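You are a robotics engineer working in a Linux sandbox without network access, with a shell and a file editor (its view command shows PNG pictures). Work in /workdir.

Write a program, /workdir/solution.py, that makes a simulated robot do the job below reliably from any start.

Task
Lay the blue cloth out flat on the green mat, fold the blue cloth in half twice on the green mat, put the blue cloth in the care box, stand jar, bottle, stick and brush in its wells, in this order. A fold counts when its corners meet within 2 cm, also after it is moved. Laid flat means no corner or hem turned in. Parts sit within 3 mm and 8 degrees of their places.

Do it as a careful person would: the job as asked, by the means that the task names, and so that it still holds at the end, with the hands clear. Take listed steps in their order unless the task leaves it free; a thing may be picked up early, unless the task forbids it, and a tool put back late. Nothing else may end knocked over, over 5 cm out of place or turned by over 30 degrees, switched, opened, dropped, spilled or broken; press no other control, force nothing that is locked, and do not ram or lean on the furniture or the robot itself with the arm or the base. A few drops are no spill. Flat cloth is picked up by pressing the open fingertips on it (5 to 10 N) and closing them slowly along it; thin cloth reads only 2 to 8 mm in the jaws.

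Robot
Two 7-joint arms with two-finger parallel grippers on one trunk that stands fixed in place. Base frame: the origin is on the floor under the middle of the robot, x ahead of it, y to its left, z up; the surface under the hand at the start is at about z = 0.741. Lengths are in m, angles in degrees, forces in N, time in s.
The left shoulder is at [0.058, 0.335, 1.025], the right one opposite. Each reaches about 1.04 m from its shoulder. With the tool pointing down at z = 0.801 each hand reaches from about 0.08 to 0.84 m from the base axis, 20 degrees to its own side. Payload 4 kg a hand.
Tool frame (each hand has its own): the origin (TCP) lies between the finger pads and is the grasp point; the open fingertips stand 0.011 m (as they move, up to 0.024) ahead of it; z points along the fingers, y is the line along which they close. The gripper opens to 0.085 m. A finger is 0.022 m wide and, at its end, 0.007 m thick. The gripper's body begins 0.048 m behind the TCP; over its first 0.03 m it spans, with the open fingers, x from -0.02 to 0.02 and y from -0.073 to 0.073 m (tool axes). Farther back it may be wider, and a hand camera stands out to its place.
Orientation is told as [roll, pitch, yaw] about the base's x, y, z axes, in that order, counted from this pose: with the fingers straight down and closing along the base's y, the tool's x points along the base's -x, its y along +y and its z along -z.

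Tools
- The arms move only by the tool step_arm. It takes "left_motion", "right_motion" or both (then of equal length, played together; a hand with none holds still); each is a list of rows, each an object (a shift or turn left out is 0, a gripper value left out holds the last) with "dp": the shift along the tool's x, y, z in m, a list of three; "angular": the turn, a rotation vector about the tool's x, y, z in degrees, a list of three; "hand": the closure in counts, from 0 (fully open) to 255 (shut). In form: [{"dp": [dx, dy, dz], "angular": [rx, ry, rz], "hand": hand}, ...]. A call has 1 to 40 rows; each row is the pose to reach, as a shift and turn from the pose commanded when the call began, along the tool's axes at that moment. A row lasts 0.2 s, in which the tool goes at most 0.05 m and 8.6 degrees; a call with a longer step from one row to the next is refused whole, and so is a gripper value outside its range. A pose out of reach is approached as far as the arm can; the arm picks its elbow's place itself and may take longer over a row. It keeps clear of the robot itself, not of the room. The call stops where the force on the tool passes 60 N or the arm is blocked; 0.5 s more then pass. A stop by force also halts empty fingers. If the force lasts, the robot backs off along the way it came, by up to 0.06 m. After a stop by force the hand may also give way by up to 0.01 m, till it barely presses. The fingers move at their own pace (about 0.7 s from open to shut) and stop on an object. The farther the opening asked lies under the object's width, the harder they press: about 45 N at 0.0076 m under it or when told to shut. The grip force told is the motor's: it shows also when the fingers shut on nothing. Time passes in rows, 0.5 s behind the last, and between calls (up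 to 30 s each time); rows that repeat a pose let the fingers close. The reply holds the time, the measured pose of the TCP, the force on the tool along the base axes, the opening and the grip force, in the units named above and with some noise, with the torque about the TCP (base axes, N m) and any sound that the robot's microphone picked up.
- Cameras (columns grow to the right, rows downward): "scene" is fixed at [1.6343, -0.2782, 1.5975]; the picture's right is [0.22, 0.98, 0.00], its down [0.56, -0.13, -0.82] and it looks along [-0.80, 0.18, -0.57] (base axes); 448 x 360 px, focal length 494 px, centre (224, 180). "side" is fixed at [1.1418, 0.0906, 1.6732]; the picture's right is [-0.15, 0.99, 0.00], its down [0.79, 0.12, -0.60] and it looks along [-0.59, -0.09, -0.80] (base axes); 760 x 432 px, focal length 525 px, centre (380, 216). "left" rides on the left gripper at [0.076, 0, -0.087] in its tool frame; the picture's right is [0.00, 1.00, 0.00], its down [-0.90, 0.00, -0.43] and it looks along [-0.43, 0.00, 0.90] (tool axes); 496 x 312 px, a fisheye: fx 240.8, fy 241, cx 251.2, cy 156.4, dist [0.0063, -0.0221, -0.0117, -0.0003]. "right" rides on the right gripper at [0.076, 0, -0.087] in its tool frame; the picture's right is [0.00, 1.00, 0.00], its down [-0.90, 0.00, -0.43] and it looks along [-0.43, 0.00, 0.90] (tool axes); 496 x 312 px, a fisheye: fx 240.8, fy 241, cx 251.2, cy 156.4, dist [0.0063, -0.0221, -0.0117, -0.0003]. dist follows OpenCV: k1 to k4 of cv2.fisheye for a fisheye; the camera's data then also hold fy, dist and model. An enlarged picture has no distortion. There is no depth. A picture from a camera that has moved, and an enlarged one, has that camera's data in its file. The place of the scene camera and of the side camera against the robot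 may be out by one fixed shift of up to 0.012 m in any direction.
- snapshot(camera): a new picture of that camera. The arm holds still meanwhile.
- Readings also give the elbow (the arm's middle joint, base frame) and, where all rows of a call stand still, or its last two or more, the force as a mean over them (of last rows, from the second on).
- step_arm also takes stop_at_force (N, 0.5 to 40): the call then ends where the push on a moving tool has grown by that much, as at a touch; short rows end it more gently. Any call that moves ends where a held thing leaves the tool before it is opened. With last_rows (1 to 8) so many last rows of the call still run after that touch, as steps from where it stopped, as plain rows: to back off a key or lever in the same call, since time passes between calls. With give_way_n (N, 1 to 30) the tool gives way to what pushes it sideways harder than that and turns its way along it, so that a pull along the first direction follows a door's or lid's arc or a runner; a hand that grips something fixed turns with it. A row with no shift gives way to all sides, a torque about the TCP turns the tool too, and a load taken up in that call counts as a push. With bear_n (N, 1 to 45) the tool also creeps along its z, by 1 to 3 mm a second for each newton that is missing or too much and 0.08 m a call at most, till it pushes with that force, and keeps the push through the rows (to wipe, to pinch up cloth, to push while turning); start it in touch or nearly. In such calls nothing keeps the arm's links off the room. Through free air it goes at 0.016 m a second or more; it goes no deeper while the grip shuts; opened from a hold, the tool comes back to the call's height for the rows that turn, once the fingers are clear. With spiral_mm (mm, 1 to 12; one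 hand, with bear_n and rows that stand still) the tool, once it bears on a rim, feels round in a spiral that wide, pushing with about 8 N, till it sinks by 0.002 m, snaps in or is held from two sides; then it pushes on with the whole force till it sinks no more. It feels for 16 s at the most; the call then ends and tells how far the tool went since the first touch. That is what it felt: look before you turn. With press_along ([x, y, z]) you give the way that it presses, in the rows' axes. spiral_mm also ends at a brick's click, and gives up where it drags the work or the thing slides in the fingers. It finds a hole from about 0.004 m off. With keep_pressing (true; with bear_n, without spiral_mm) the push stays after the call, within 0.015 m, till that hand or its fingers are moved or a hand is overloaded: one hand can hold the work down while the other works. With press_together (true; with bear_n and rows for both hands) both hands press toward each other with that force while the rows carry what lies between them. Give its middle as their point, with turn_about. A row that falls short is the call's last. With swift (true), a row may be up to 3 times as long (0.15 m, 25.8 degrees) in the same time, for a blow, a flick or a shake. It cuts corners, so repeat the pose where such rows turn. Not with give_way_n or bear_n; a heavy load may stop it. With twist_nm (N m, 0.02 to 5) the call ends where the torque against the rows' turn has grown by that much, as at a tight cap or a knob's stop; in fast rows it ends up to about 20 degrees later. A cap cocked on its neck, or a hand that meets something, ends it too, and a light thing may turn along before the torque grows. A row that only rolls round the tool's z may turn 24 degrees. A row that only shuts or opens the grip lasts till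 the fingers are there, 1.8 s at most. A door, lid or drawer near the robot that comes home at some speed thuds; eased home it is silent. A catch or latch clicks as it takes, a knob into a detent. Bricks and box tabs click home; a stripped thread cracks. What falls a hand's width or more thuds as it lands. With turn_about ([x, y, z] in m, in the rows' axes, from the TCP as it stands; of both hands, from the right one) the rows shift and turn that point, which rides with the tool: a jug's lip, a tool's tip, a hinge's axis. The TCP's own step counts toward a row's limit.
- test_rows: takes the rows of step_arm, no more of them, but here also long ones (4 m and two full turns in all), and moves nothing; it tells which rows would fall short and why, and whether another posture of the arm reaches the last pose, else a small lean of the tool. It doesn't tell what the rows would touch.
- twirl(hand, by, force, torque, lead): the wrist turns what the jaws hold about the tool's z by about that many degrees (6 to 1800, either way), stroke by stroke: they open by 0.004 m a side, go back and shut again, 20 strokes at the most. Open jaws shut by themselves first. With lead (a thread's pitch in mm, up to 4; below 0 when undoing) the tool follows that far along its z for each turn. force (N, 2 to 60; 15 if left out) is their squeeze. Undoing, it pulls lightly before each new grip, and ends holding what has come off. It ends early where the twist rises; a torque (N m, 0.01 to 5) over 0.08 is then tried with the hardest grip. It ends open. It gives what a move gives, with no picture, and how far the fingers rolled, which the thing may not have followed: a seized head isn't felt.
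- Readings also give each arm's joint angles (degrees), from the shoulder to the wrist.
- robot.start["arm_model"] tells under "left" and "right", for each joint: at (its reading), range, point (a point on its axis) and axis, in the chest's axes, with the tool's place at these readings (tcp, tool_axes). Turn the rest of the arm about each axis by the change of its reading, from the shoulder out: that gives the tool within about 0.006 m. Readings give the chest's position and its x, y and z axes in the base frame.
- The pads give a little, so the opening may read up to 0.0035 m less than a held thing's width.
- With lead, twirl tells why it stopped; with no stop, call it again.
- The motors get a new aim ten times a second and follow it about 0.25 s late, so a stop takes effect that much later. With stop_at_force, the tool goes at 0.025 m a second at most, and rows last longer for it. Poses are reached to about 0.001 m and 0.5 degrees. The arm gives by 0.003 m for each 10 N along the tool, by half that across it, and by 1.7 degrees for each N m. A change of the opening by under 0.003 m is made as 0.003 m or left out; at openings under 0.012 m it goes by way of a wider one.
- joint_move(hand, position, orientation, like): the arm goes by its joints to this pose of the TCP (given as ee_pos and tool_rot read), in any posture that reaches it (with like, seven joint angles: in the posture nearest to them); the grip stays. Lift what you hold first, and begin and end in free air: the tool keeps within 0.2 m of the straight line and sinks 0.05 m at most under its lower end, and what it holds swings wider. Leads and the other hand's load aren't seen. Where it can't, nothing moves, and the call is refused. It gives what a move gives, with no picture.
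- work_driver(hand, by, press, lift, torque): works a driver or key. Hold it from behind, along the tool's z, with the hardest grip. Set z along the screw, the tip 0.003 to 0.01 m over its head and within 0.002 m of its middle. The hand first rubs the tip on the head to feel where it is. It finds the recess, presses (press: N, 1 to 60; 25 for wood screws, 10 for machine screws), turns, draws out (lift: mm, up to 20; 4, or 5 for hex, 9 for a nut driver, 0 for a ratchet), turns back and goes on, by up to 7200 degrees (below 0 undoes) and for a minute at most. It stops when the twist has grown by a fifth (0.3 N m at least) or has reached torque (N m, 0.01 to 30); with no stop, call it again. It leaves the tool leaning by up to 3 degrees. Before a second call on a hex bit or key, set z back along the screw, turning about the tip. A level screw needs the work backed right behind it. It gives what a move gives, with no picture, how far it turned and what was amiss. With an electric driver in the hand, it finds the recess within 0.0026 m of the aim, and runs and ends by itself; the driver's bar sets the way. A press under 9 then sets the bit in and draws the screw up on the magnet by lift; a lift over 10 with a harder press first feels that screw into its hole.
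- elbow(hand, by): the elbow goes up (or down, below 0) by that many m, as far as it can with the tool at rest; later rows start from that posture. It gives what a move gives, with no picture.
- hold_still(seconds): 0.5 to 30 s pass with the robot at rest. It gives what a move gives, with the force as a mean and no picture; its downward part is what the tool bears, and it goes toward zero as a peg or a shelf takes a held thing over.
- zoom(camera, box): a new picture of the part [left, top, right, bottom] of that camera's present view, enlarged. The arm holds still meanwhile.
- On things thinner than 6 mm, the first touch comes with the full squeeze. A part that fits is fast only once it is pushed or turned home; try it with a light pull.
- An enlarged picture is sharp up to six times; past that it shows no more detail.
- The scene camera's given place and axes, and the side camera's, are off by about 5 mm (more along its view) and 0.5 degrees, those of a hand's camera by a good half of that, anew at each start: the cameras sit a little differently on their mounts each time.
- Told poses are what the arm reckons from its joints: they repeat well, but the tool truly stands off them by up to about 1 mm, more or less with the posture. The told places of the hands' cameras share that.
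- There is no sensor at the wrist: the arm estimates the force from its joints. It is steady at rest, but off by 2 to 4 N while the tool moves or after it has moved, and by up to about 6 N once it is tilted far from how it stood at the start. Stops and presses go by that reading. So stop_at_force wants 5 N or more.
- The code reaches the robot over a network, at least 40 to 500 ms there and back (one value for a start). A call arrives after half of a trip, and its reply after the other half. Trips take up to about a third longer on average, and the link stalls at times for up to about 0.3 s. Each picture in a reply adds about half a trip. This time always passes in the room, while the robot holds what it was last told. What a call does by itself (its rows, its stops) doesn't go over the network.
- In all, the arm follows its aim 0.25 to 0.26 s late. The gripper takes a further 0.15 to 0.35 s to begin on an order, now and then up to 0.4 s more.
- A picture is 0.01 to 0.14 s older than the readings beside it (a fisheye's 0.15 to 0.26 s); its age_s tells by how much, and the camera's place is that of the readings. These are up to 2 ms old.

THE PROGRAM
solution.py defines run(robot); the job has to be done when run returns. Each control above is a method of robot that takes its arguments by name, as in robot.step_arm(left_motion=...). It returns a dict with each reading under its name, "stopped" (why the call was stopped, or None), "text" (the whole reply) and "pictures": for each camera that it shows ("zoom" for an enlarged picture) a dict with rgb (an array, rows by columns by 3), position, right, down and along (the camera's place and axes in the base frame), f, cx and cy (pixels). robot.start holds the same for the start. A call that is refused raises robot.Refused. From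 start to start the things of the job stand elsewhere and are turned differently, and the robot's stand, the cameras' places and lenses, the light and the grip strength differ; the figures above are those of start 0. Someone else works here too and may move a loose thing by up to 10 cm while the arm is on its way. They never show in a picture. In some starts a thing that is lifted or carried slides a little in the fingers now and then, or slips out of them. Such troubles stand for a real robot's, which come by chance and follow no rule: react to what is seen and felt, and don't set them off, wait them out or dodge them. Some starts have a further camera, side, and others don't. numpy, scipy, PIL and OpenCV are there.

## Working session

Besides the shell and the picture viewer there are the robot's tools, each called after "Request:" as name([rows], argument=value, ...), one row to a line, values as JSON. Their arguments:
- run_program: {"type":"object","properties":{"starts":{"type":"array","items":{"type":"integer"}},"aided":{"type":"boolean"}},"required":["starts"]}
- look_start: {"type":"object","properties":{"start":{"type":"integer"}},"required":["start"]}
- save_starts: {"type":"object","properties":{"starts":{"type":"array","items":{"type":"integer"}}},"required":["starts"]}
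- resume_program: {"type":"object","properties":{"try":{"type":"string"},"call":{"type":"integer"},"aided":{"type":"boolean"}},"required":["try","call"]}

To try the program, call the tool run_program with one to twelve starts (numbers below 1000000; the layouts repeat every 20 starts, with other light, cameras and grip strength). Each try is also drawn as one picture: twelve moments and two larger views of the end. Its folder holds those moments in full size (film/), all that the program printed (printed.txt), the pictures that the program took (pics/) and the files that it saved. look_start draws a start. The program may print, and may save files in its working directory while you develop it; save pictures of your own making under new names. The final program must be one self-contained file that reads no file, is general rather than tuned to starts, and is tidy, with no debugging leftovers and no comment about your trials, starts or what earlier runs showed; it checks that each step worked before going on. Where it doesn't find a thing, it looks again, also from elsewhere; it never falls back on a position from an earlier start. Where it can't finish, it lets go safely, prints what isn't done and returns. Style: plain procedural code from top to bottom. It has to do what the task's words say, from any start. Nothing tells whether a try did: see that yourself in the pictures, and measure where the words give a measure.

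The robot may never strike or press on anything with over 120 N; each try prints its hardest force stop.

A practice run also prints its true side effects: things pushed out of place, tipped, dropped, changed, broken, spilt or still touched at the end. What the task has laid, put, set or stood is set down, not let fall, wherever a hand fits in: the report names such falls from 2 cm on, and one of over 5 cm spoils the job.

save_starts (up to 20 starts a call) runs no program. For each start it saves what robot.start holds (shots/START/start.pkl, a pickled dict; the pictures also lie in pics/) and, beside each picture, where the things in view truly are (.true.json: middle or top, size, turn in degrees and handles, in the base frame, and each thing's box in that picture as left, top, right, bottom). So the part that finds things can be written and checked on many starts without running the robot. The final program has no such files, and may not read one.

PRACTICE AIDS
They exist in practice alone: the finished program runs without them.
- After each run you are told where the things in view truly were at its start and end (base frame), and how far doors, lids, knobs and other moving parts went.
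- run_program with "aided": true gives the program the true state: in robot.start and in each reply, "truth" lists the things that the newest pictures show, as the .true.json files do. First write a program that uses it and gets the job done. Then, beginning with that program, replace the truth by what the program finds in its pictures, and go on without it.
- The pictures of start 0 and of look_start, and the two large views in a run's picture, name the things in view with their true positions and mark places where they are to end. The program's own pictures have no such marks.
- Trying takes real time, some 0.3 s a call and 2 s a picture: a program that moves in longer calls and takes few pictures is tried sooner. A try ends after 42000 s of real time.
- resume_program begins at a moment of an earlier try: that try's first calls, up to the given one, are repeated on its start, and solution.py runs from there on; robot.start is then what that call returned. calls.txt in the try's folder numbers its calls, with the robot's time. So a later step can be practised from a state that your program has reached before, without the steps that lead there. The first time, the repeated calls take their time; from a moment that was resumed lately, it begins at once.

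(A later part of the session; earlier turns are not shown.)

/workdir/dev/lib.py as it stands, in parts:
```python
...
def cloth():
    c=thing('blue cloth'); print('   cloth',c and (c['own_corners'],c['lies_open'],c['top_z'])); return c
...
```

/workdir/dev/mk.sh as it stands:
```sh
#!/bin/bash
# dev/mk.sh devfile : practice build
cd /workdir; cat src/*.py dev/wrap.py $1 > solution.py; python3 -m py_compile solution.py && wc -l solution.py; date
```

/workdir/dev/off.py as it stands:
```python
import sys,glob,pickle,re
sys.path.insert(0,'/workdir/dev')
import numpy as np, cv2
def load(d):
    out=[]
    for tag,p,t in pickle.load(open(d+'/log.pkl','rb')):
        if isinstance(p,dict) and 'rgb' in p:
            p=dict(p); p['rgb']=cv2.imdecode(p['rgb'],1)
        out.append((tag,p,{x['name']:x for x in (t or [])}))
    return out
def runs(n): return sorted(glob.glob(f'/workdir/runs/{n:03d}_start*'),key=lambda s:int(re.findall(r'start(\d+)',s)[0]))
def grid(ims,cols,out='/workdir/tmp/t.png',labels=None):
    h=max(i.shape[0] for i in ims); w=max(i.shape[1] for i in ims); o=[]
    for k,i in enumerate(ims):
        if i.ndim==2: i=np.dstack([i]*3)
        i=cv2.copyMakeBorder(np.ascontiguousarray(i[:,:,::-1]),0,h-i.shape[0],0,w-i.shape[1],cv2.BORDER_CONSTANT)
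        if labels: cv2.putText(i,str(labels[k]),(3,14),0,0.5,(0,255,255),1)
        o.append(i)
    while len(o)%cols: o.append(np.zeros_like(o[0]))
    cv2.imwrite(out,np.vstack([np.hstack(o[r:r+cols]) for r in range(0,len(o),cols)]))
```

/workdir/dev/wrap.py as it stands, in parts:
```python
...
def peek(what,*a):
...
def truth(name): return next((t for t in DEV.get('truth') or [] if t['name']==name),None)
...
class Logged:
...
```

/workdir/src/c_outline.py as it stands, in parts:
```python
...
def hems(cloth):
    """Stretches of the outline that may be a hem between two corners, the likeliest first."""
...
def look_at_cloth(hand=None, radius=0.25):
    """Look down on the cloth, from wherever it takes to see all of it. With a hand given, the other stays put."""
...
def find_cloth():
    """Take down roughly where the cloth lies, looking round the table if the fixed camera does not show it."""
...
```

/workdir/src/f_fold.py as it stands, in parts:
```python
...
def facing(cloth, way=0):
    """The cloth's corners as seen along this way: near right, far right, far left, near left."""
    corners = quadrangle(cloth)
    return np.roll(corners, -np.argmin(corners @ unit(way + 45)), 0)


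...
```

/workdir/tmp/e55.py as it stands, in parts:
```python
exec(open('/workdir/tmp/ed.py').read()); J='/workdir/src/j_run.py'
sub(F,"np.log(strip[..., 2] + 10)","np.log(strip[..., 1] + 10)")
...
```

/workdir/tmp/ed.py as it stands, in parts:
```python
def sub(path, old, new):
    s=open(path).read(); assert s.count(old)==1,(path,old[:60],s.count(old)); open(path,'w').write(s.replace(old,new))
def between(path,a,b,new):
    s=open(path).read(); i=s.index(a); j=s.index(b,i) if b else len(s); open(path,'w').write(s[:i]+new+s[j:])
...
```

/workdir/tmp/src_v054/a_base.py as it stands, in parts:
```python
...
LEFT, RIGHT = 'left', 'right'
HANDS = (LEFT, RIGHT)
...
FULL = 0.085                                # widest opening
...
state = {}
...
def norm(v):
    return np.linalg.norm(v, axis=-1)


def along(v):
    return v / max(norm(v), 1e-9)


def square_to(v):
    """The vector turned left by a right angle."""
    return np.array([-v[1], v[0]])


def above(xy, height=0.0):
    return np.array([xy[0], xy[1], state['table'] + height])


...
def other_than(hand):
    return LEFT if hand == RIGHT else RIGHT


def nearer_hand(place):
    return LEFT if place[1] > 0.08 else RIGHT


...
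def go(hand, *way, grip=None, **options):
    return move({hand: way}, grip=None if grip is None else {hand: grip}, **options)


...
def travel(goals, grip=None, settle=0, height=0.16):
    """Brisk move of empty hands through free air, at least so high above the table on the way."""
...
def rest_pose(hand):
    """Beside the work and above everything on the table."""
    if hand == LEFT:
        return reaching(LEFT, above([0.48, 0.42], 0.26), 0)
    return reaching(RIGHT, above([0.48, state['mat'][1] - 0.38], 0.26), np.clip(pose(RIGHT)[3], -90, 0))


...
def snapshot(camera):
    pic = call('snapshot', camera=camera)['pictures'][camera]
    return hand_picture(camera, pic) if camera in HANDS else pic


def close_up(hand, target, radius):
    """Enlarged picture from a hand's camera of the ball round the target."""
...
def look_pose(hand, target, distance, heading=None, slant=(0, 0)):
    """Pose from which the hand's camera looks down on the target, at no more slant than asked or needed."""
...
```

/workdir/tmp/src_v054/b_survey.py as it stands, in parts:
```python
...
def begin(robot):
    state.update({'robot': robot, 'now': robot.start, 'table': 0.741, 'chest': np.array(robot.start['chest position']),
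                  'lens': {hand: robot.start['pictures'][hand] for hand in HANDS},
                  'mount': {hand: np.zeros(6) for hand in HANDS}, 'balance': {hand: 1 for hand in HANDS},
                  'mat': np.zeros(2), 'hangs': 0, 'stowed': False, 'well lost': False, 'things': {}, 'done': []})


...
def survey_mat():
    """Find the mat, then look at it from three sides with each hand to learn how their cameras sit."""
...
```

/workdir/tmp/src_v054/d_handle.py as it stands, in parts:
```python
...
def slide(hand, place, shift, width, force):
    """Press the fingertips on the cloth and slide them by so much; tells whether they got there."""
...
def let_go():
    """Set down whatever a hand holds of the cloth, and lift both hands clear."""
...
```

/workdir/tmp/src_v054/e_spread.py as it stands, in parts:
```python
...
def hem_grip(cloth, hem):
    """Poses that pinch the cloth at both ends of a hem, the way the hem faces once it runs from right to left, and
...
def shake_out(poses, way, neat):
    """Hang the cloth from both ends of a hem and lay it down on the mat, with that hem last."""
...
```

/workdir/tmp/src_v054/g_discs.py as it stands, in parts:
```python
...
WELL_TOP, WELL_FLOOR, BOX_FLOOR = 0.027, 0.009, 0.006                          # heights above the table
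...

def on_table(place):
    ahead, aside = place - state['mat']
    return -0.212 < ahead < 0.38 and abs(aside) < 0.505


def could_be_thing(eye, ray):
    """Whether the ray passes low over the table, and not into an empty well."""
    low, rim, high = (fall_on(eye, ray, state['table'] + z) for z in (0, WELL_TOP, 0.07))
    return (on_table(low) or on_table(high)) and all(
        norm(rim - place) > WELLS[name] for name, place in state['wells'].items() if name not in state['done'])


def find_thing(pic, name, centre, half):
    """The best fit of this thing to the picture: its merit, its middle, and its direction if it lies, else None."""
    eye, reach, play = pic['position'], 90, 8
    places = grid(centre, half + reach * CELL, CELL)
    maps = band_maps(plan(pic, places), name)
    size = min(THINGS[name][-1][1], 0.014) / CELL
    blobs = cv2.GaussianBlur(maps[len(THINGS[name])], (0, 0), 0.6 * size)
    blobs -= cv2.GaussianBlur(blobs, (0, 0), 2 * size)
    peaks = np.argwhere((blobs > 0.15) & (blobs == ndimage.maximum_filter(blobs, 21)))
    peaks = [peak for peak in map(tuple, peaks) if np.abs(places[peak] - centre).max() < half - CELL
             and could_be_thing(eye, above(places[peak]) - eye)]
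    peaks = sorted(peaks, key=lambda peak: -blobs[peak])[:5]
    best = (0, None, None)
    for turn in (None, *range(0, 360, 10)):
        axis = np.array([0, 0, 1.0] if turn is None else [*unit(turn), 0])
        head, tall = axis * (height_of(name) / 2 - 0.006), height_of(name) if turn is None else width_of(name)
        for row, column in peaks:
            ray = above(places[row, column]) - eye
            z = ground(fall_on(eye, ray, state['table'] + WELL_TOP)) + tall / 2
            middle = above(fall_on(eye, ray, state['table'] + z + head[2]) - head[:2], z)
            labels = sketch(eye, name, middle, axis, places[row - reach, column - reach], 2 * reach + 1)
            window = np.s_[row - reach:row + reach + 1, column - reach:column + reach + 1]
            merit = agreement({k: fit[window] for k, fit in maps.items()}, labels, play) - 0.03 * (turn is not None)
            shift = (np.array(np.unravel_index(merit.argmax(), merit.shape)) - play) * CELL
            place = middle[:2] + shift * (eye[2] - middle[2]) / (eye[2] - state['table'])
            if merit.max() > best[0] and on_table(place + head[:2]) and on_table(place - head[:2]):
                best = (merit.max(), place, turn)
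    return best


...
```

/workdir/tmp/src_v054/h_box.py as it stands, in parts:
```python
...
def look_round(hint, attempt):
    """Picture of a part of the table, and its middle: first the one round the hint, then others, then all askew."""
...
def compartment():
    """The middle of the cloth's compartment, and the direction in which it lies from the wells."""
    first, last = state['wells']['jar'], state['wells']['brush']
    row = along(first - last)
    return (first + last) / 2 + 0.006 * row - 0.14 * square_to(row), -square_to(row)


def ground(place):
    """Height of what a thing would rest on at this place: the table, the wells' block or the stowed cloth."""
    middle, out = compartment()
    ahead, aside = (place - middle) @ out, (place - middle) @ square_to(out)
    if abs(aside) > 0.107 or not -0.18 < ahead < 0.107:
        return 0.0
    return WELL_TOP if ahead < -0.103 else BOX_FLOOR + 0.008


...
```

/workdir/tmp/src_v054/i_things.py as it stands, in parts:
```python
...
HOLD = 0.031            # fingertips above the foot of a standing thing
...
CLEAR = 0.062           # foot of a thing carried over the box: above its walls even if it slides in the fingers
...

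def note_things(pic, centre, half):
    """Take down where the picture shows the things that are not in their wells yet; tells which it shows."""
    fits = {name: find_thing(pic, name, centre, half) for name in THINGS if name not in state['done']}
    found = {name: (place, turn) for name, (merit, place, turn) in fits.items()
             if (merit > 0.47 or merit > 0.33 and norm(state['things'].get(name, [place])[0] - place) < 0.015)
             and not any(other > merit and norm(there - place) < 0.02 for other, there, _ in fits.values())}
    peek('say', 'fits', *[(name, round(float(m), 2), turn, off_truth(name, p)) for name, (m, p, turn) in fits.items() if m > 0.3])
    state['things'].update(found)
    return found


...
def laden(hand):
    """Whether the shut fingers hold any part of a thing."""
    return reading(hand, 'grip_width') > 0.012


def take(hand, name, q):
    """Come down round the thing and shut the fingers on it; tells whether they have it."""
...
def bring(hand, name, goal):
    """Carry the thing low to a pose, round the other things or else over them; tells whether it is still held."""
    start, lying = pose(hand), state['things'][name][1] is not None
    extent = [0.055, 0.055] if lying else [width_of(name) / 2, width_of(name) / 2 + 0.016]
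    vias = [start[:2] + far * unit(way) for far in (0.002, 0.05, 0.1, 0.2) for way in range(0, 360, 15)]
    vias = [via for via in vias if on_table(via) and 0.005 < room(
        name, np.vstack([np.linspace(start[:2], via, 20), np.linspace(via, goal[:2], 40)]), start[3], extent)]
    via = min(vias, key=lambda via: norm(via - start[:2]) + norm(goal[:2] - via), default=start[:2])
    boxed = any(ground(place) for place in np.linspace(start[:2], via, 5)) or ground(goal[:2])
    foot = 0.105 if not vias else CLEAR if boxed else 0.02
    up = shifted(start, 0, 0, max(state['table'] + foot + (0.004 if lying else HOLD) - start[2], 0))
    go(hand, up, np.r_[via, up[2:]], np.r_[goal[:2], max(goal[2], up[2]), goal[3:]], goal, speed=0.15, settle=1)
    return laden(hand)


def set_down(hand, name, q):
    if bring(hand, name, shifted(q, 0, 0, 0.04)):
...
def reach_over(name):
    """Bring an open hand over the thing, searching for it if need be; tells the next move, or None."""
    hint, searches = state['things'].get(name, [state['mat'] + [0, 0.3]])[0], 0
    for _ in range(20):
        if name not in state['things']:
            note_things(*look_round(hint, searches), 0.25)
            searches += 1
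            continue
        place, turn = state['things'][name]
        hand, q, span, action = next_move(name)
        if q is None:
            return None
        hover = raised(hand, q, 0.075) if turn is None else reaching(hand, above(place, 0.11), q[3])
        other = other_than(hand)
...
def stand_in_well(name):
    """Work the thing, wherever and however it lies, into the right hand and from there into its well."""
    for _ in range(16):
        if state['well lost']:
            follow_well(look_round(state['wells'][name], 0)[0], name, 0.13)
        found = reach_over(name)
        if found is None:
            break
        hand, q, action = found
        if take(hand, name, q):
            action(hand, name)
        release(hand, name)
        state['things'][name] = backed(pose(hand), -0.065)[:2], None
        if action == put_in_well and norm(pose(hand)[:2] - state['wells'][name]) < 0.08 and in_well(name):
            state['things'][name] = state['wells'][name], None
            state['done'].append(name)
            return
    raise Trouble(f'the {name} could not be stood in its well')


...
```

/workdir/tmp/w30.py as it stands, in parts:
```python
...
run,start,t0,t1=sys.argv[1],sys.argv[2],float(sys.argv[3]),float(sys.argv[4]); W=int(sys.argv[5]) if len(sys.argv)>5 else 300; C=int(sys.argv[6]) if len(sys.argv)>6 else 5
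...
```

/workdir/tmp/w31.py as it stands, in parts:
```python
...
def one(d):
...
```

```bash
cd /workdir && cat > tmp/e56.py <<'EOF'
exec(open('/workdir/tmp/ed.py').read()); J='/workdir/src/j_run.py'
# things at the table's rim, and fits that were grabbed in vain
sub(G,'''def on_table(place):
    ahead, aside = place - state['mat']
    return -0.212 < ahead < 0.38 and abs(aside) < 0.505
''','''def on_table(place, overhang=0.0):
    ahead, aside = place - state['mat']
    return max(-0.212 - ahead, ahead - 0.38, abs(aside) - 0.505) < overhang
''')
sub(G,"return (on_table(low) or on_table(high)) and all(","return (on_table(low, 0.03) or on_table(high)) and all(")
sub(G,'''def find_thing(pic, name, centre, half):''','''def doubt(name, place, turn):
    """How much it counts against a fit that the fingers have missed the thing in just that attitude."""
    misses = [there for other, there, lying in state['missed'] if other == name and (lying is None) == (turn is None)]
    return 0.08 * min(sum(norm(there - place) < 0.012 for there in misses), 2)


def find_thing(pic, name, centre, half):''')
sub(G,'''    best = (0, None, None)
''','''    fits = []
''')
sub(G,'''            if merit.max() > best[0] and on_table(place + head[:2]) and on_table(place - head[:2]):
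                best = (merit.max(), place, turn)
    return best
''','''            if on_table(place, -0.002 * (turn is None)):
                fits.append((merit.max(), place, turn))
    return max(fits, key=lambda fit: fit[0] - doubt(name, *fit[1:]), default=(0, centre, None))
''')
sub(B,"'things': {}, 'done': []})","'things': {},\n                  'missed': [], 'done': []})")
sub(H,'''def ground(place):
    """Height of what a thing would rest on at this place: the table, the wells' block or the stowed cloth."""
    middle, out = compartment()
    ahead, aside = (place - middle) @ out, (place - middle) @ square_to(out)
    if abs(aside) > 0.107 or not -0.18 < ahead < 0.107:
        return 0.0
    return WELL_TOP if ahead < -0.103 else BOX_FLOOR + 0.008
''','''def off_box(place):
    """How far the place lies outside the box."""
    middle, out = compartment()
    return max(abs((place - middle) @ square_to(out)) - 0.107, abs((place - middle) @ out + 0.036) - 0.143)


def ground(place):
    """Height of what a thing would rest on at this place: the table, the wells' block or the stowed cloth."""
    middle, out = compartment()
    if off_box(place) > 0:
        return 0.0
    return WELL_TOP if (place - middle) @ out < -0.103 else BOX_FLOOR + 0.008
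''')
between(I,"    boxed = any(ground","    return laden(hand)\n\n\ndef set_down",'''    turn_at = np.r_[via, start[2:]]
    way = np.vstack([np.linspace(start, turn_at, 5), np.linspace(turn_at, goal, 16)[1:]])
    feet = np.interp([off_box(q[:2]) for q in way], [0.06, 0.11], [CLEAR, 0.02]) if vias else 0.105
    way[:, 2] = np.maximum(way[:, 2], state['table'] + feet + (0.004 if lying else HOLD))
    go(hand, *way, goal, speed=0.15, settle=1)
''')
sub(I,'''        if take(hand, name, q):
            action(hand, name)
''','''        if take(hand, name, q):
            action(hand, name)
        else:
            state['missed'].append((name, *state['things'][name]))
''')
sub(I,"def note_things(pic, centre, half):","def note_things(pic, centre, half, least=0.47):")
sub(I,"if (merit > 0.47 or merit","if (merit > least or merit")
sub(I,"note_things(*look_round(hint, searches), 0.25)","note_things(*look_round(hint, searches), 0.25, 0.47 if searches < 6 else 0.4)")
EOF
python3 tmp/e56.py && sed -n '/^def bring/,/^def set_down/p' src/i_things.py && cat dev/mkres.py dev/saved.py | head -30; python3 tmp/w30.py 53 219 100 260 250 6; grep -E "zoom" runs/053_start219/calls.txt | sed -n 5,22p | tr '\n' ';'; python3 - <<'EOF'
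import sys; sys.path.insert(0,'/workdir/tmp')
from w31 import *
for d in ('053_start219','054_start234','053_start215','053_start213'): print(one('/workdir/runs/'+d))
EOF
```

```text
def bring(hand, name, goal):
    """Carry the thing low to a pose, round the other things or else over them; tells whether it is still held."""
    start, lying = pose(hand), state['things'][name][1] is not None
    extent = [0.055, 0.055] if lying else [width_of(name) / 2, width_of(name) / 2 + 0.016]
    vias = [start[:2] + far * unit(way) for far in (0.002, 0.05, 0.1, 0.2) for way in range(0, 360, 15)]
    vias = [via for via in vias if on_table(via) and 0.005 < room(
        name, np.vstack([np.linspace(start[:2], via, 20), np.linspace(via, goal[:2], 40)]), start[3], extent)]
    via = min(vias, key=lambda via: norm(via - start[:2]) + norm(goal[:2] - via), default=start[:2])
    turn_at = np.r_[via, start[2:]]
    way = np.vstack([np.linspace(start, turn_at, 5), np.linspace(turn_at, goal, 16)[1:]])
    feet = np.interp([off_box(q[:2]) for q in way], [0.06, 0.11], [CLEAR, 0.02]) if vias else 0.105
    way[:, 2] = np.maximum(way[:, 2], state['table'] + feet + (0.004 if lying else HOLD))
    go(hand, *way, goal, speed=0.15, settle=1)
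    return laden(hand)


def set_down(hand, name, q):
# python3 dev/mkres.py RUN:START:CALL ... -> dev/saved.py with resume(robot)
import sys; sys.path.insert(0,'/workdir/dev')
from off import *
S={}
def plain(v): return {k:plain(x) for k,x in v.items()} if isinstance(v,dict) else np.round(v,6).tolist() if isinstance(v,(np.ndarray,np.floating)) else v
for a in sys.argv[1:]:
    r,s,c=a.split(':')[:3]; d=f'/workdir/runs/{int(r):03d}_start{s}'
    p=[p for tag,p,t in load(d) if isinstance(p,dict) and p.get('n',1e9)<=int(a.split(':')[-1])][-1]
    t=[float(l.split()[1]) for l in open(d+'/calls.txt') if l.split()[0]==c][0]
    S[t]=plain({k:v for k,v in p['state'].items() if k in('table','chest','mount','balance','mat','mat size','cloth','wells')})
open('/workdir/dev/saved.py','w').write(f'''SAVED={S}
def resume(robot):
    robot=Logged(robot); s=SAVED[min(SAVED,key=lambda t:abs(t-robot.start['time']))]
    arr=lambda v:{{k:arr(x) for k,x in v.items()}} if isinstance(v,dict) else np.array(v) if isinstance(v,list) else v
    state.update(arr(s),robot=robot,now=robot.start,things={{}},done=[])
    DEV['pics']={{c:robot.r.snapshot(camera=c)['pictures'][c] for c in ('scene',*HANDS)}}
    state['lens']={{h:DEV['pics'][h] for h in HANDS}}; DEV['n']=3
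def guarded(f,*a):
    try: return f(*a)
    except Exception as e:
        import traceback; print(f.__name__,state['now']['time'],traceback.format_exc()[-350:] if not isinstance(e,Trouble) else e); return None
def corners_mm():
    return np.round(np.array(truth('blue cloth')['own_corners'])*1000).astype(int).tolist()
''')
SAVED={290.4: {'table': 0.737679, 'chest': [-0.0, 0.0, 1.0247], 'mount': {'left': [0.003868, -0.000465, -0.006984, 0.005925, 0.002004, -0.005019], 'right': [0.000109, 3.3e-05, 0.001308, 0.006257, -0.000933, -0.008978]}, 'balance': {'left': [1.116883, 1.107143, 1.11236], 'right': [1.02381, 1.033333, 1.042105]}, 'mat': [0.710793, -0.100268], 'mat size': 0.209565, 'wells': {'jar': [0.576446, -0.374281], 'bottle': [0.576775, -0.432797], 'stick': [0.576993, -0.482492], 'brush': [0.577214, -0.527283]}, 'cloth': [0.665793, -0.060268]}, 261.8: {'table': 0.738664, 'chest': [0.0001, 0.0001, 1.0248], 'mount': {'left': [-0.001782, -0.001384, 0.002077, 0.001626, -0.003133, -0.001257], 'right': [4.6e-05, 0.000768, -0.005471, 0.003307, -0.003774, -0.003113]}, 'balance': {'left': [1.0, 1.042017, 1.042105], 'right': [1.482759, 1.47619, 1.477612]}, 'mat': [0.560437, -0.05035], 'mat size': 0.209703, 'wells': {'jar': [0.426289, -0.323683], 'bottle': [0.426344, -0.382637], 'stick': [0.42636, -0.432687], 'brush': [0.426373, -0.477675]}, 'cloth': [0.6, -0.01035]}}
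def resume(robot):
    robot=Logged(robot); s=SAVED[min(SAVED,key=lambda t:abs(t-robot.start['time']))]
    arr=lambda v:{k:arr(x) for k,x in v.items()} if isinstance(v,dict) else np.array(v) if isinstance(v,list) else v
    state.update(arr(s),robot=robot,now=robot.start,things={},done=[])
    DEV['pics']={c:robot.r.snapshot(camera=c)['pictures'][c] for c in ('scene',*HANDS)}
12
24 32.7 s zoom;34 51.8 s zoom;42 66.6 s zoom;56 103.3 s zoom;63 116.8 s zoom;71 132.1 s zoom;78 146.0 s zoom;86 161.7 s zoom;100 197.0 s zoom;108 212.0 s zoom;117 227.6 s zoom;124 241.0 s zoom;139 278.8 s zoom;147 294.8 s zoom;155 310.4 s zoom;162 324.3 s zoom;170 339.8 s zoom;177 353.9 s zoom;053_start219 029:0.24 042:0.76 052:0.88/t107/18,1,8,2 071:0.76 080:0.85 090:0.95/t39/3,7,14,2 098:1.01/t22/3,7,20,3 108:1.02/t16/3,6,13,2 124:0.80 134:0.90/t48/2,11,17,6 144:0.98/t31/6,10,16,10 152:1.00/t18/2,10,16,2 169:0.75 178:0.82 187:0.91/t62/4,9,2,9 195:0.95/t46/5,5,0,8 204:0.97/t40/5,9,3,8 211:0.96/t42/4,9,0,7 223:0.88/t74/10,10,1,6 238:0.73 248:0.84 257:0.93/t56/7,10,6,9 265:0.94/t61/8,9,4,9 273:0.91/t51/5,10,2,7 291:0.76 299:0.83 308:0.92/t54/7,9,14,11 317:1.01/t25/4,10,14,8 324:1.03/t16/1,11,14,5 337:0.53 364:0.28 376:0.28 378:0.27 421:0.27
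054_start234 031:0.25 045:0.64 056:0.71 076:0.76 085:0.92/t41/6,8,7,2 093:0.98/t20/6,4,6,1 111:0.75 119:0.84 129:0.96/t26/7,5,7,3 137:1.00/t17/4,7,8,2 152:0.51 154:0.51 170:0.75 178:0.83 186:0.92/t44/7,9,8,4 194:0.99/t21/9,5,12,5 201:0.99/t16/8,4,13,4 218:0.74 226:0.81 235:0.89/t62/14,5,8,6 243:1.00/t17/8,5,8,3 252:1.01/t9/3,5,8,3 265:0.52 267:0.52 283:0.76 291:0.86/t83/16,10,2,6 298:0.96/t43/17,8,14,4 306:1.00/t25/17,4,14,4 314:1.01/t23/17,5,13,4 326:0.92/t46/19,3,14,5 341:0.73 348:0.85/t86/8,17,9,5 356:0.93/t47/11,7,3,5 363:0.90/t51/10,11,2,5 380:0.72 388:0.80 396:0.88/t60/14,6,15,5 405:0.98/t26/11,6,15,3 413:0.98/t25/9,7,16,3 429:0.73 436:0.86/t69/5,6,8,3 443:0.93/t58/7,7,1,4 452:0.92/t46/7,7,5,4 460:0.90/t48/8,10,6,5 475:0.71 482:0.79 489:0.90/t43/9,5,13,2 496:0.99/t17/8,6,12,3 510:0.51 535:0.27 547:0.27 550:0.26 697:0.26 699:0.26
053_start215 029:0.27 042:0.85 062:0.79 071:0.88/t61/4,4,13,2 080:0.99/t28/3,2,10,3 090:1.04/t15/3,4,5,2 104:0.54 130:0.52 133:0.52 135:0.52 154:0.80 162:0.90/t60/5,8,10,3 170:0.99/t38/5,7,19,4 183:0.95/t64/12,4,20,7 200:0.74 208:0.78 215:0.86/t90/5,11,11,6 223:0.96/t61/7,12,14,6 232:0.97/t46/8,8,2,5 247:0.77 255:0.84 263:0.93/t54/3,3,5,6 270:1.01/t32/2,3,6,5 279:1.05/t9/4,4,7,1 292:0.55 318:0.29 330:0.28 332:0.27
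053_start213 029:0.30 042:0.71 057:0.70 079:0.71 089:0.77 098:0.84 106:0.94/t40/6,8,13,3 115:0.97/t23/6,5,9,4 123:0.99/t20/6,6,10,3 137:0.53 158:0.51 162:0.51 164:0.51 181:0.79 189:0.89/t60/5,4,11,3 196:1.00/t28/5,5,13,3 205:1.00/t36/5,1,6,6 213:1.04/t9/5,1,5,5 226:0.54 251:0.51 253:0.50 270:0.78 277:0.90/t61/5,7,13,3 285:0.96/t58/8,13,10,4 300:0.77 308:0.84 318:0.93/t48/3,5,8,12 326:1.03/t19/3,6,10,5 335:1.03/t14/2,6,10,4 348:0.53 373:0.28 386:0.27 388:0.27
```

```bash
cd /workdir && cat > dev/x5.py <<'EOF'
def resume(robot):
    R=Logged(robot); R.start=dict(robot.start,pictures={c:robot.snapshot(camera=c)['pictures'][c] for c in ('scene',*HANDS)}); DEV['pics']=dict(R.start['pictures'])
    begin(R); state['hung by']=np.zeros(2); survey_mat(); find_cloth()
def ear_view(tag,corner):
    hand=nearer_hand(corner); other=other_than(hand)
    travel({hand:look_pose(hand,above(corner),0.2),other:rest_pose(other)},{hand:FULL},settle=1); DEV['tag']=tag; close_up(hand,above(corner),0.06)
    peek(tag+'_s',above(corner),0.06); print(tag,np.round((np.array(truth('blue cloth')['own_corners'])-[0,0,0.74])*1000).astype(int).tolist())
_lay=lay
def lay(hold,foot,way,length,end,lean=0,drag=0.008):
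    peek('hang',above(hold['middle']+[0,0.13],0.06),0.07); print('hang',np.round((np.array(truth('blue cloth')['own_corners'])-[0,0,0.74])*1000).astype(int).tolist())
    r=_lay(hold,foot,way,length,end,lean,drag); peek('laid',above(hold['middle'],0.03),0.18); return r
def job():
    cloth=look_at_cloth(); peek('cloth',cloth); C=facing(cloth); ear_view('ear0',C[2])
    grips=[g for _,hem in hems(cloth)[:8] for g in [hem_grip(cloth,hem)] if g and g[1][0]<0]
    poses,way,neat=grips[0]; print('turn',shake_out(poses,-way,neat)); let_go()
    cloth=look_at_cloth(); peek('cloth',cloth); C=facing(cloth); ear_view('ear1',C[3])
def run(robot):
    try: resume(robot); job()
    except Exception as e:
        import traceback; print('CRASH',state['now']['time'],traceback.format_exc()[-500:])
EOF
bash dev/mk.sh dev/x5.py; sed -n 84,87p runs/053_start219/calls.txt
```

```text
2053 solution.py
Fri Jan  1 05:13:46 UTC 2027
84 158.5 s step_arm
85 161.6 s step_arm
86 161.7 s zoom
87 164.8 s step_arm
```

Request:
resume_program(try="053_start219", call=85, aided=true)

```text
start 219: the program ran to its end; ended at 210 s after 35 calls; force stops 0; side effects: none; picture: runs/055_start219/film.png
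truly, at the start (base frame, m): blue cloth middle [0.799, 0.238, 0.756], its own corners [[0.698, 0.295, 0.741], [0.78, 0.246, 0.741], [0.955, 0.207, 0.741], [0.766, 0.155, 0.743]], 25% lying open; green mat top [0.66, 0.0, 0.741], turned -90.0 degrees; care box top [0.665, -0.345, 0.746], turned -90.0 degrees; polish jar middle [0.554, 0.43, 0.763], turned -158.0 degrees; dip bottle middle [0.68, 0.409, 0.777], turned 107.0 degrees; rouge stick middle [0.649, 0.263, 0.769], turned 64.0 degrees; dusting brush middle [0.485, 0.46, 0.777], turned -1.0 degrees; walnut care box middle [0.63, -0.345, 0.755], turned -90.0 degrees
truly, at the end (base frame, m): blue cloth middle [0.638, -0.005, 0.744], its own corners [[0.512, 0.156, 0.742], [0.776, 0.138, 0.742], [0.783, -0.163, 0.742], [0.505, -0.159, 0.745]], 91% lying open; green mat top [0.66, 0.0, 0.741], turned -90.0 degrees; care box top [0.665, -0.345, 0.746], turned -90.0 degrees; polish jar middle [0.554, 0.43, 0.763], turned -158.0 degrees; dip bottle middle [0.68, 0.409, 0.777], turned 107.0 degrees; rouge stick middle [0.649, 0.263, 0.769], turned 64.0 degrees; dusting brush middle [0.485, 0.46, 0.777], turned -1.0 degrees; walnut care box middle [0.63, -0.345, 0.755], turned -90.0 degrees
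ear0 [[493, 155, 2], [776, 138, 2], [799, -156, 2], [492, -158, 5]]
turn False
ear1 [[512, 156, 2], [776, 138, 2], [783, -163, 2], [505, -159, 5]]
```

```bash
cd /workdir; cat runs/055_start219/notes.txt; cut -c1-150 runs/055_start219/steps.txt | tail -22; cat dev/show.py | head -20; python3 dev/show.py 55 400 4 'ear|look|hang|laid'
```

```text
182.0 cloth (0.97, [284, 436, 313, 295, 410, 307]) sides [308, 308, 314, 314] gaps [6, 13, 2, 4] slack 17
199.7 pinch ('l', 0.0024, 4.7) ('r', 0.0009, 0.0)
206.5 cloth (0.91, [265, 419, 315, 301, 402, 278]) sides [314, 284, 317, 294] gaps [7, 14, 7, 10] slack 49
1 164.5 step_arm resume/survey_mat L[0.5832, 0.1663, 1.0444] 0.0852 R[0.5822, -0.1745, 1.0435] 0.0852 e-0.3251 j[-10, 50, -73, 2, 36, -29] None [[0.49
4 167.4 elbow survey_mat/raise_elbows L[0.5829, 0.1663, 1.0448] 0.0852 R[0.5822, -0.1747, 1.0436] 0.0852 e-0.3251 j[7, 36, -21, 2, 36, -29] None [[0.4
5 168.7 elbow survey_mat/raise_elbows L[0.583, 0.1663, 1.0445] 0.0852 R[0.5824, -0.1745, 1.0437] 0.0852 e-0.306 j[7, 36, -21, 7, 35, -18] None [[0.493
6 171.2 step_arm resume/survey_mat L[0.4728, 0.1969, 0.8947] 0.0852 R[0.4711, -0.2045, 0.8956] 0.0852 e-0.1952 j[42, 29, 36, 42, 29, 37] None [[0.493,
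9 174.3 step_arm resume/survey_mat L[0.6021, 0.166, 1.065] 0.0852 R[0.6024, -0.173, 1.0643] 0.0852 e-0.1521 j[40, 43, 59, 39, 44, 59] None [[0.493, 0.
13 176.9 elbow look_at_cloth/raise_elbows L[0.6029, 0.1665, 1.0657] 0.0852 R[0.6023, -0.1731, 1.0644] 0.0852 e-0.153 j[30, 38, 32, 39, 44, 59] None [[
14 179.2 elbow look_at_cloth/raise_elbows L[0.6026, 0.166, 1.0649] 0.0852 R[0.6027, -0.1738, 1.0673] 0.0852 e-0.2329 j[30, 38, 31, 24, 37, 18] None [[
15 182.0 step_arm job/look_at_cloth L[0.4797, 0.4199, 1.0257] 0.0852 R[0.5782, -0.0316, 1.1126] 0.0852 e-0.2581 j[-33, 20, -29, 20, 32, -20] None [[0.
17 184.8 step_arm job/ear_view L[0.7467, 0.1662, 0.8384] 0.0852 R[0.4783, -0.3797, 1.0232] 0.0852 e-0.364 j[4, 58, -24, -13, 17, -8] None [[0.493, 0.1
20 188.4 step_arm pinch/land L[0.5501, 0.1363, 0.8091] 0.0405 R[0.5472, -0.1455, 0.808] 0.0396 e-0.0941 j[43, 48, 38, 47, 51, 47] None [[0.493, 0.155,
21 189.6 step_arm pinch/land L[0.5516, 0.1357, 0.7688] 0.0405 R[0.5474, -0.1456, 0.769] 0.0396 e-0.0911 j[42, 52, 36, 46, 54, 44] None [[0.493, 0.155,
22 190.8 step_arm press/bear L[0.5517, 0.1356, 0.7652] 0.0408 R[0.5477, -0.1451, 0.7658] 0.0396 e-0.0902 j[42, 52, 36, 46, 54, 43] None [[0.493, 0.155
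23 198.7 step_arm knead/bear L[0.5546, 0.1349, 0.7671] 0.0024 R[0.5496, -0.1444, 0.7671] 0.0012 e-0.09 j[42, 52, 35, 46, 54, 43] None [[0.512, 0.155, 
24 199.7 step_arm pinch/lift L[0.5509, 0.1356, 0.7811] 0.0024 R[0.5478, -0.1449, 0.7826] 0.0009 e-0.093 j[42, 51, 36, 46, 52, 44] None [[0.512, 0.156,
25 200.7 step_arm job/let_go L[0.5512, 0.1356, 0.7779] 0.0024 R[0.5477, -0.1454, 0.7772] 0.0009 e-0.093 j[42, 51, 36, 46, 53, 44] None [[0.512, 0.156,
26 202.1 step_arm let_go/set_grip L[0.5512, 0.1357, 0.7779] 0.0304 R[0.5476, -0.1454, 0.7772] 0.0296 e-0.093 j[42, 51, 36, 46, 53, 44] None [[0.512, 0
27 203.5 step_arm let_go/lift L[0.5511, 0.1358, 0.8483] 0.0304 R[0.5477, -0.1454, 0.8476] 0.0296 e-0.1057 j[44, 45, 39, 47, 47, 48] None [[0.512, 0.15
28 206.5 step_arm job/look_at_cloth L[0.4785, 0.4188, 1.0262] 0.0852 R[0.5989, -0.0315, 1.1146] 0.0848 e-0.244 j[-33, 20, -30, 23, 34, -14] None [[0.5
30 209.3 step_arm job/ear_view L[0.4546, 0.1719, 0.8391] 0.0852 R[0.4783, -0.3794, 1.0245] 0.0848 e-0.355 j[4, 28, -23, -9, 17, -3] None [[0.512, 0.15
import sys; sys.path.insert(0,'/workdir/dev')
from off import *
n=list(map(int,sys.argv[1].split(","))); w=int(sys.argv[2]); cols=int(sys.argv[3]); pat=sys.argv[4] if len(sys.argv)>4 else '.'; st=sys.argv[5].split(',') if len(sys.argv)>5 else None
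ims=[];lab=[]
for d in sum((runs(k) for k in n),[]):
    s=d.split('start')[-1]
    if st and s not in st: continue
    for i,(tag,p,t) in enumerate(load(d)):
        if re.search(pat,tag) and isinstance(p,dict) and 'rgb' in p:
            k=w/max(p['rgb'].shape[:2]); ims.append(cv2.resize(p['rgb'],None,fx=k,fy=k,interpolation=cv2.INTER_AREA)); lab.append(f'{s} {i} {tag}')
grid(ims,cols,labels=lab)
```

View /workdir/tmp/t.png

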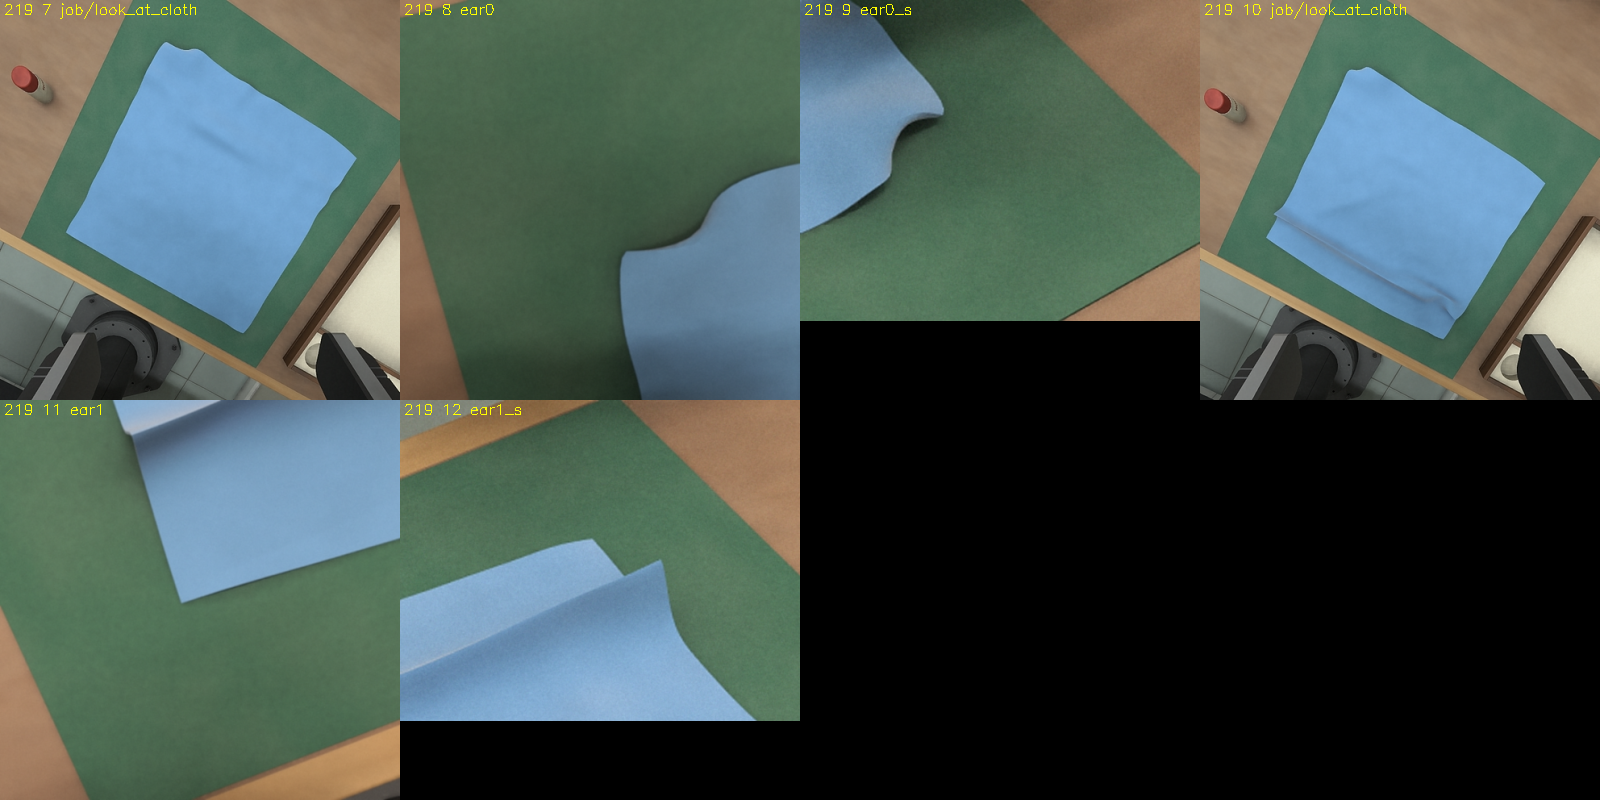

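```bash
cd /workdir && python3 - <<'EOF'
s=open('dev/x5.py').read(); i=s.index('def job():'); j=s.index('def run(robot)')
s=s[:i]+'''def job():
    cloth=look_at_cloth(); peek('cloth',cloth); C=facing(cloth); out=along(C[2]-C[0])
    slide(LEFT,C[2]-0.085*out,-0.035*out,0,6); ear_view('ear_drag',C[2]-0.035*out)
    slide(LEFT,C[2]-0.125*out,0.035*out,0,6)
    for k in range(3):
        cloth=look_at_cloth(); peek('cloth',cloth)
        grips=[g for _,hem in hems(cloth)[:8] for g in [hem_grip(cloth,hem)] if g and g[1][0]<0]
        poses,way,neat=grips[0]; ok=shake_out(poses,-way,neat); print('turn',ok,neat); let_go()
        if ok: break
    cloth=look_at_cloth(); peek('cloth',cloth); C=facing(cloth); ear_view('ear1',C[3])
'''+s[j:]
open('dev/x5.py','w').write(s)
EOF
bash dev/mk.sh dev/x5.py
```

```text
2058 solution.py
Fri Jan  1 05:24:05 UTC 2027
```

Request:
resume_program(try="053_start219", call=85, aided=true)

```text
start 219: the program ran to its end; ended at 248 s after 55 calls; force stops 0; side effects: none; picture: runs/056_start219/film.png
truly, at the start (base frame, m): blue cloth middle [0.799, 0.238, 0.756], its own corners [[0.698, 0.295, 0.741], [0.78, 0.246, 0.741], [0.955, 0.207, 0.741], [0.766, 0.155, 0.743]], 25% lying open; green mat top [0.66, 0.0, 0.741], turned -90.0 degrees; care box top [0.665, -0.345, 0.746], turned -90.0 degrees; polish jar middle [0.554, 0.43, 0.763], turned -158.0 degrees; dip bottle middle [0.68, 0.409, 0.777], turned 107.0 degrees; rouge stick middle [0.649, 0.263, 0.769], turned 64.0 degrees; dusting brush middle [0.485, 0.46, 0.777], turned -1.0 degrees; walnut care box middle [0.63, -0.345, 0.755], turned -90.0 degrees
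truly, at the end (base frame, m): blue cloth middle [0.629, 0.003, 0.746], its own corners [[0.651, 0.155, 0.743], [0.501, 0.15, 0.751], [0.503, -0.157, 0.742], [0.686, -0.147, 0.743]], 68% lying open; green mat top [0.66, 0.0, 0.741], turned -90.0 degrees; care box top [0.665, -0.345, 0.746], turned -90.0 degrees; polish jar middle [0.554, 0.43, 0.763], turned -158.0 degrees; dip bottle middle [0.68, 0.409, 0.777], turned 107.0 degrees; rouge stick middle [0.649, 0.263, 0.769], turned 64.0 degrees; dusting brush middle [0.485, 0.46, 0.777], turned -1.0 degrees; walnut care box middle [0.63, -0.345, 0.755], turned -90.0 degrees
ear_drag [[493, 155, 2], [764, 132, 2], [799, -156, 2], [492, -158, 5]]
hang [[381, 157, 274], [399, 149, 40], [411, -156, 41], [397, -148, 229]]
turn True True
ear1 [[651, 155, 3], [501, 150, 11], [503, -157, 2], [686, -147, 3]]
```

```bash
cd /workdir; cat runs/056_start219/notes.txt; python3 dev/show.py 56 400 4 'ear|look|hang|laid'
```

```text
182.9 cloth (0.97, [284, 436, 313, 295, 410, 307]) sides [308, 307, 314, 314] gaps [6, 13, 2, 4] slack 17
208.5 cloth (0.94, [282, 436, 310, 310, 416, 303]) sides [305, 306, 313, 312] gaps [9, 19, 4, 2] slack 26
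223.3 pinch ('l', 0.002, 43.7) ('r', 0.002, 43.4)
225.9 taut 0.002 0.2797 [-2.5, -0.9, 0.1] 0.002 0.002
243.3 cloth (0.68, [150, 345, 304, 307, 350, 183]) sides [317, 220, 309, 220] gaps [6, 4, 6, 8] slack 106
```

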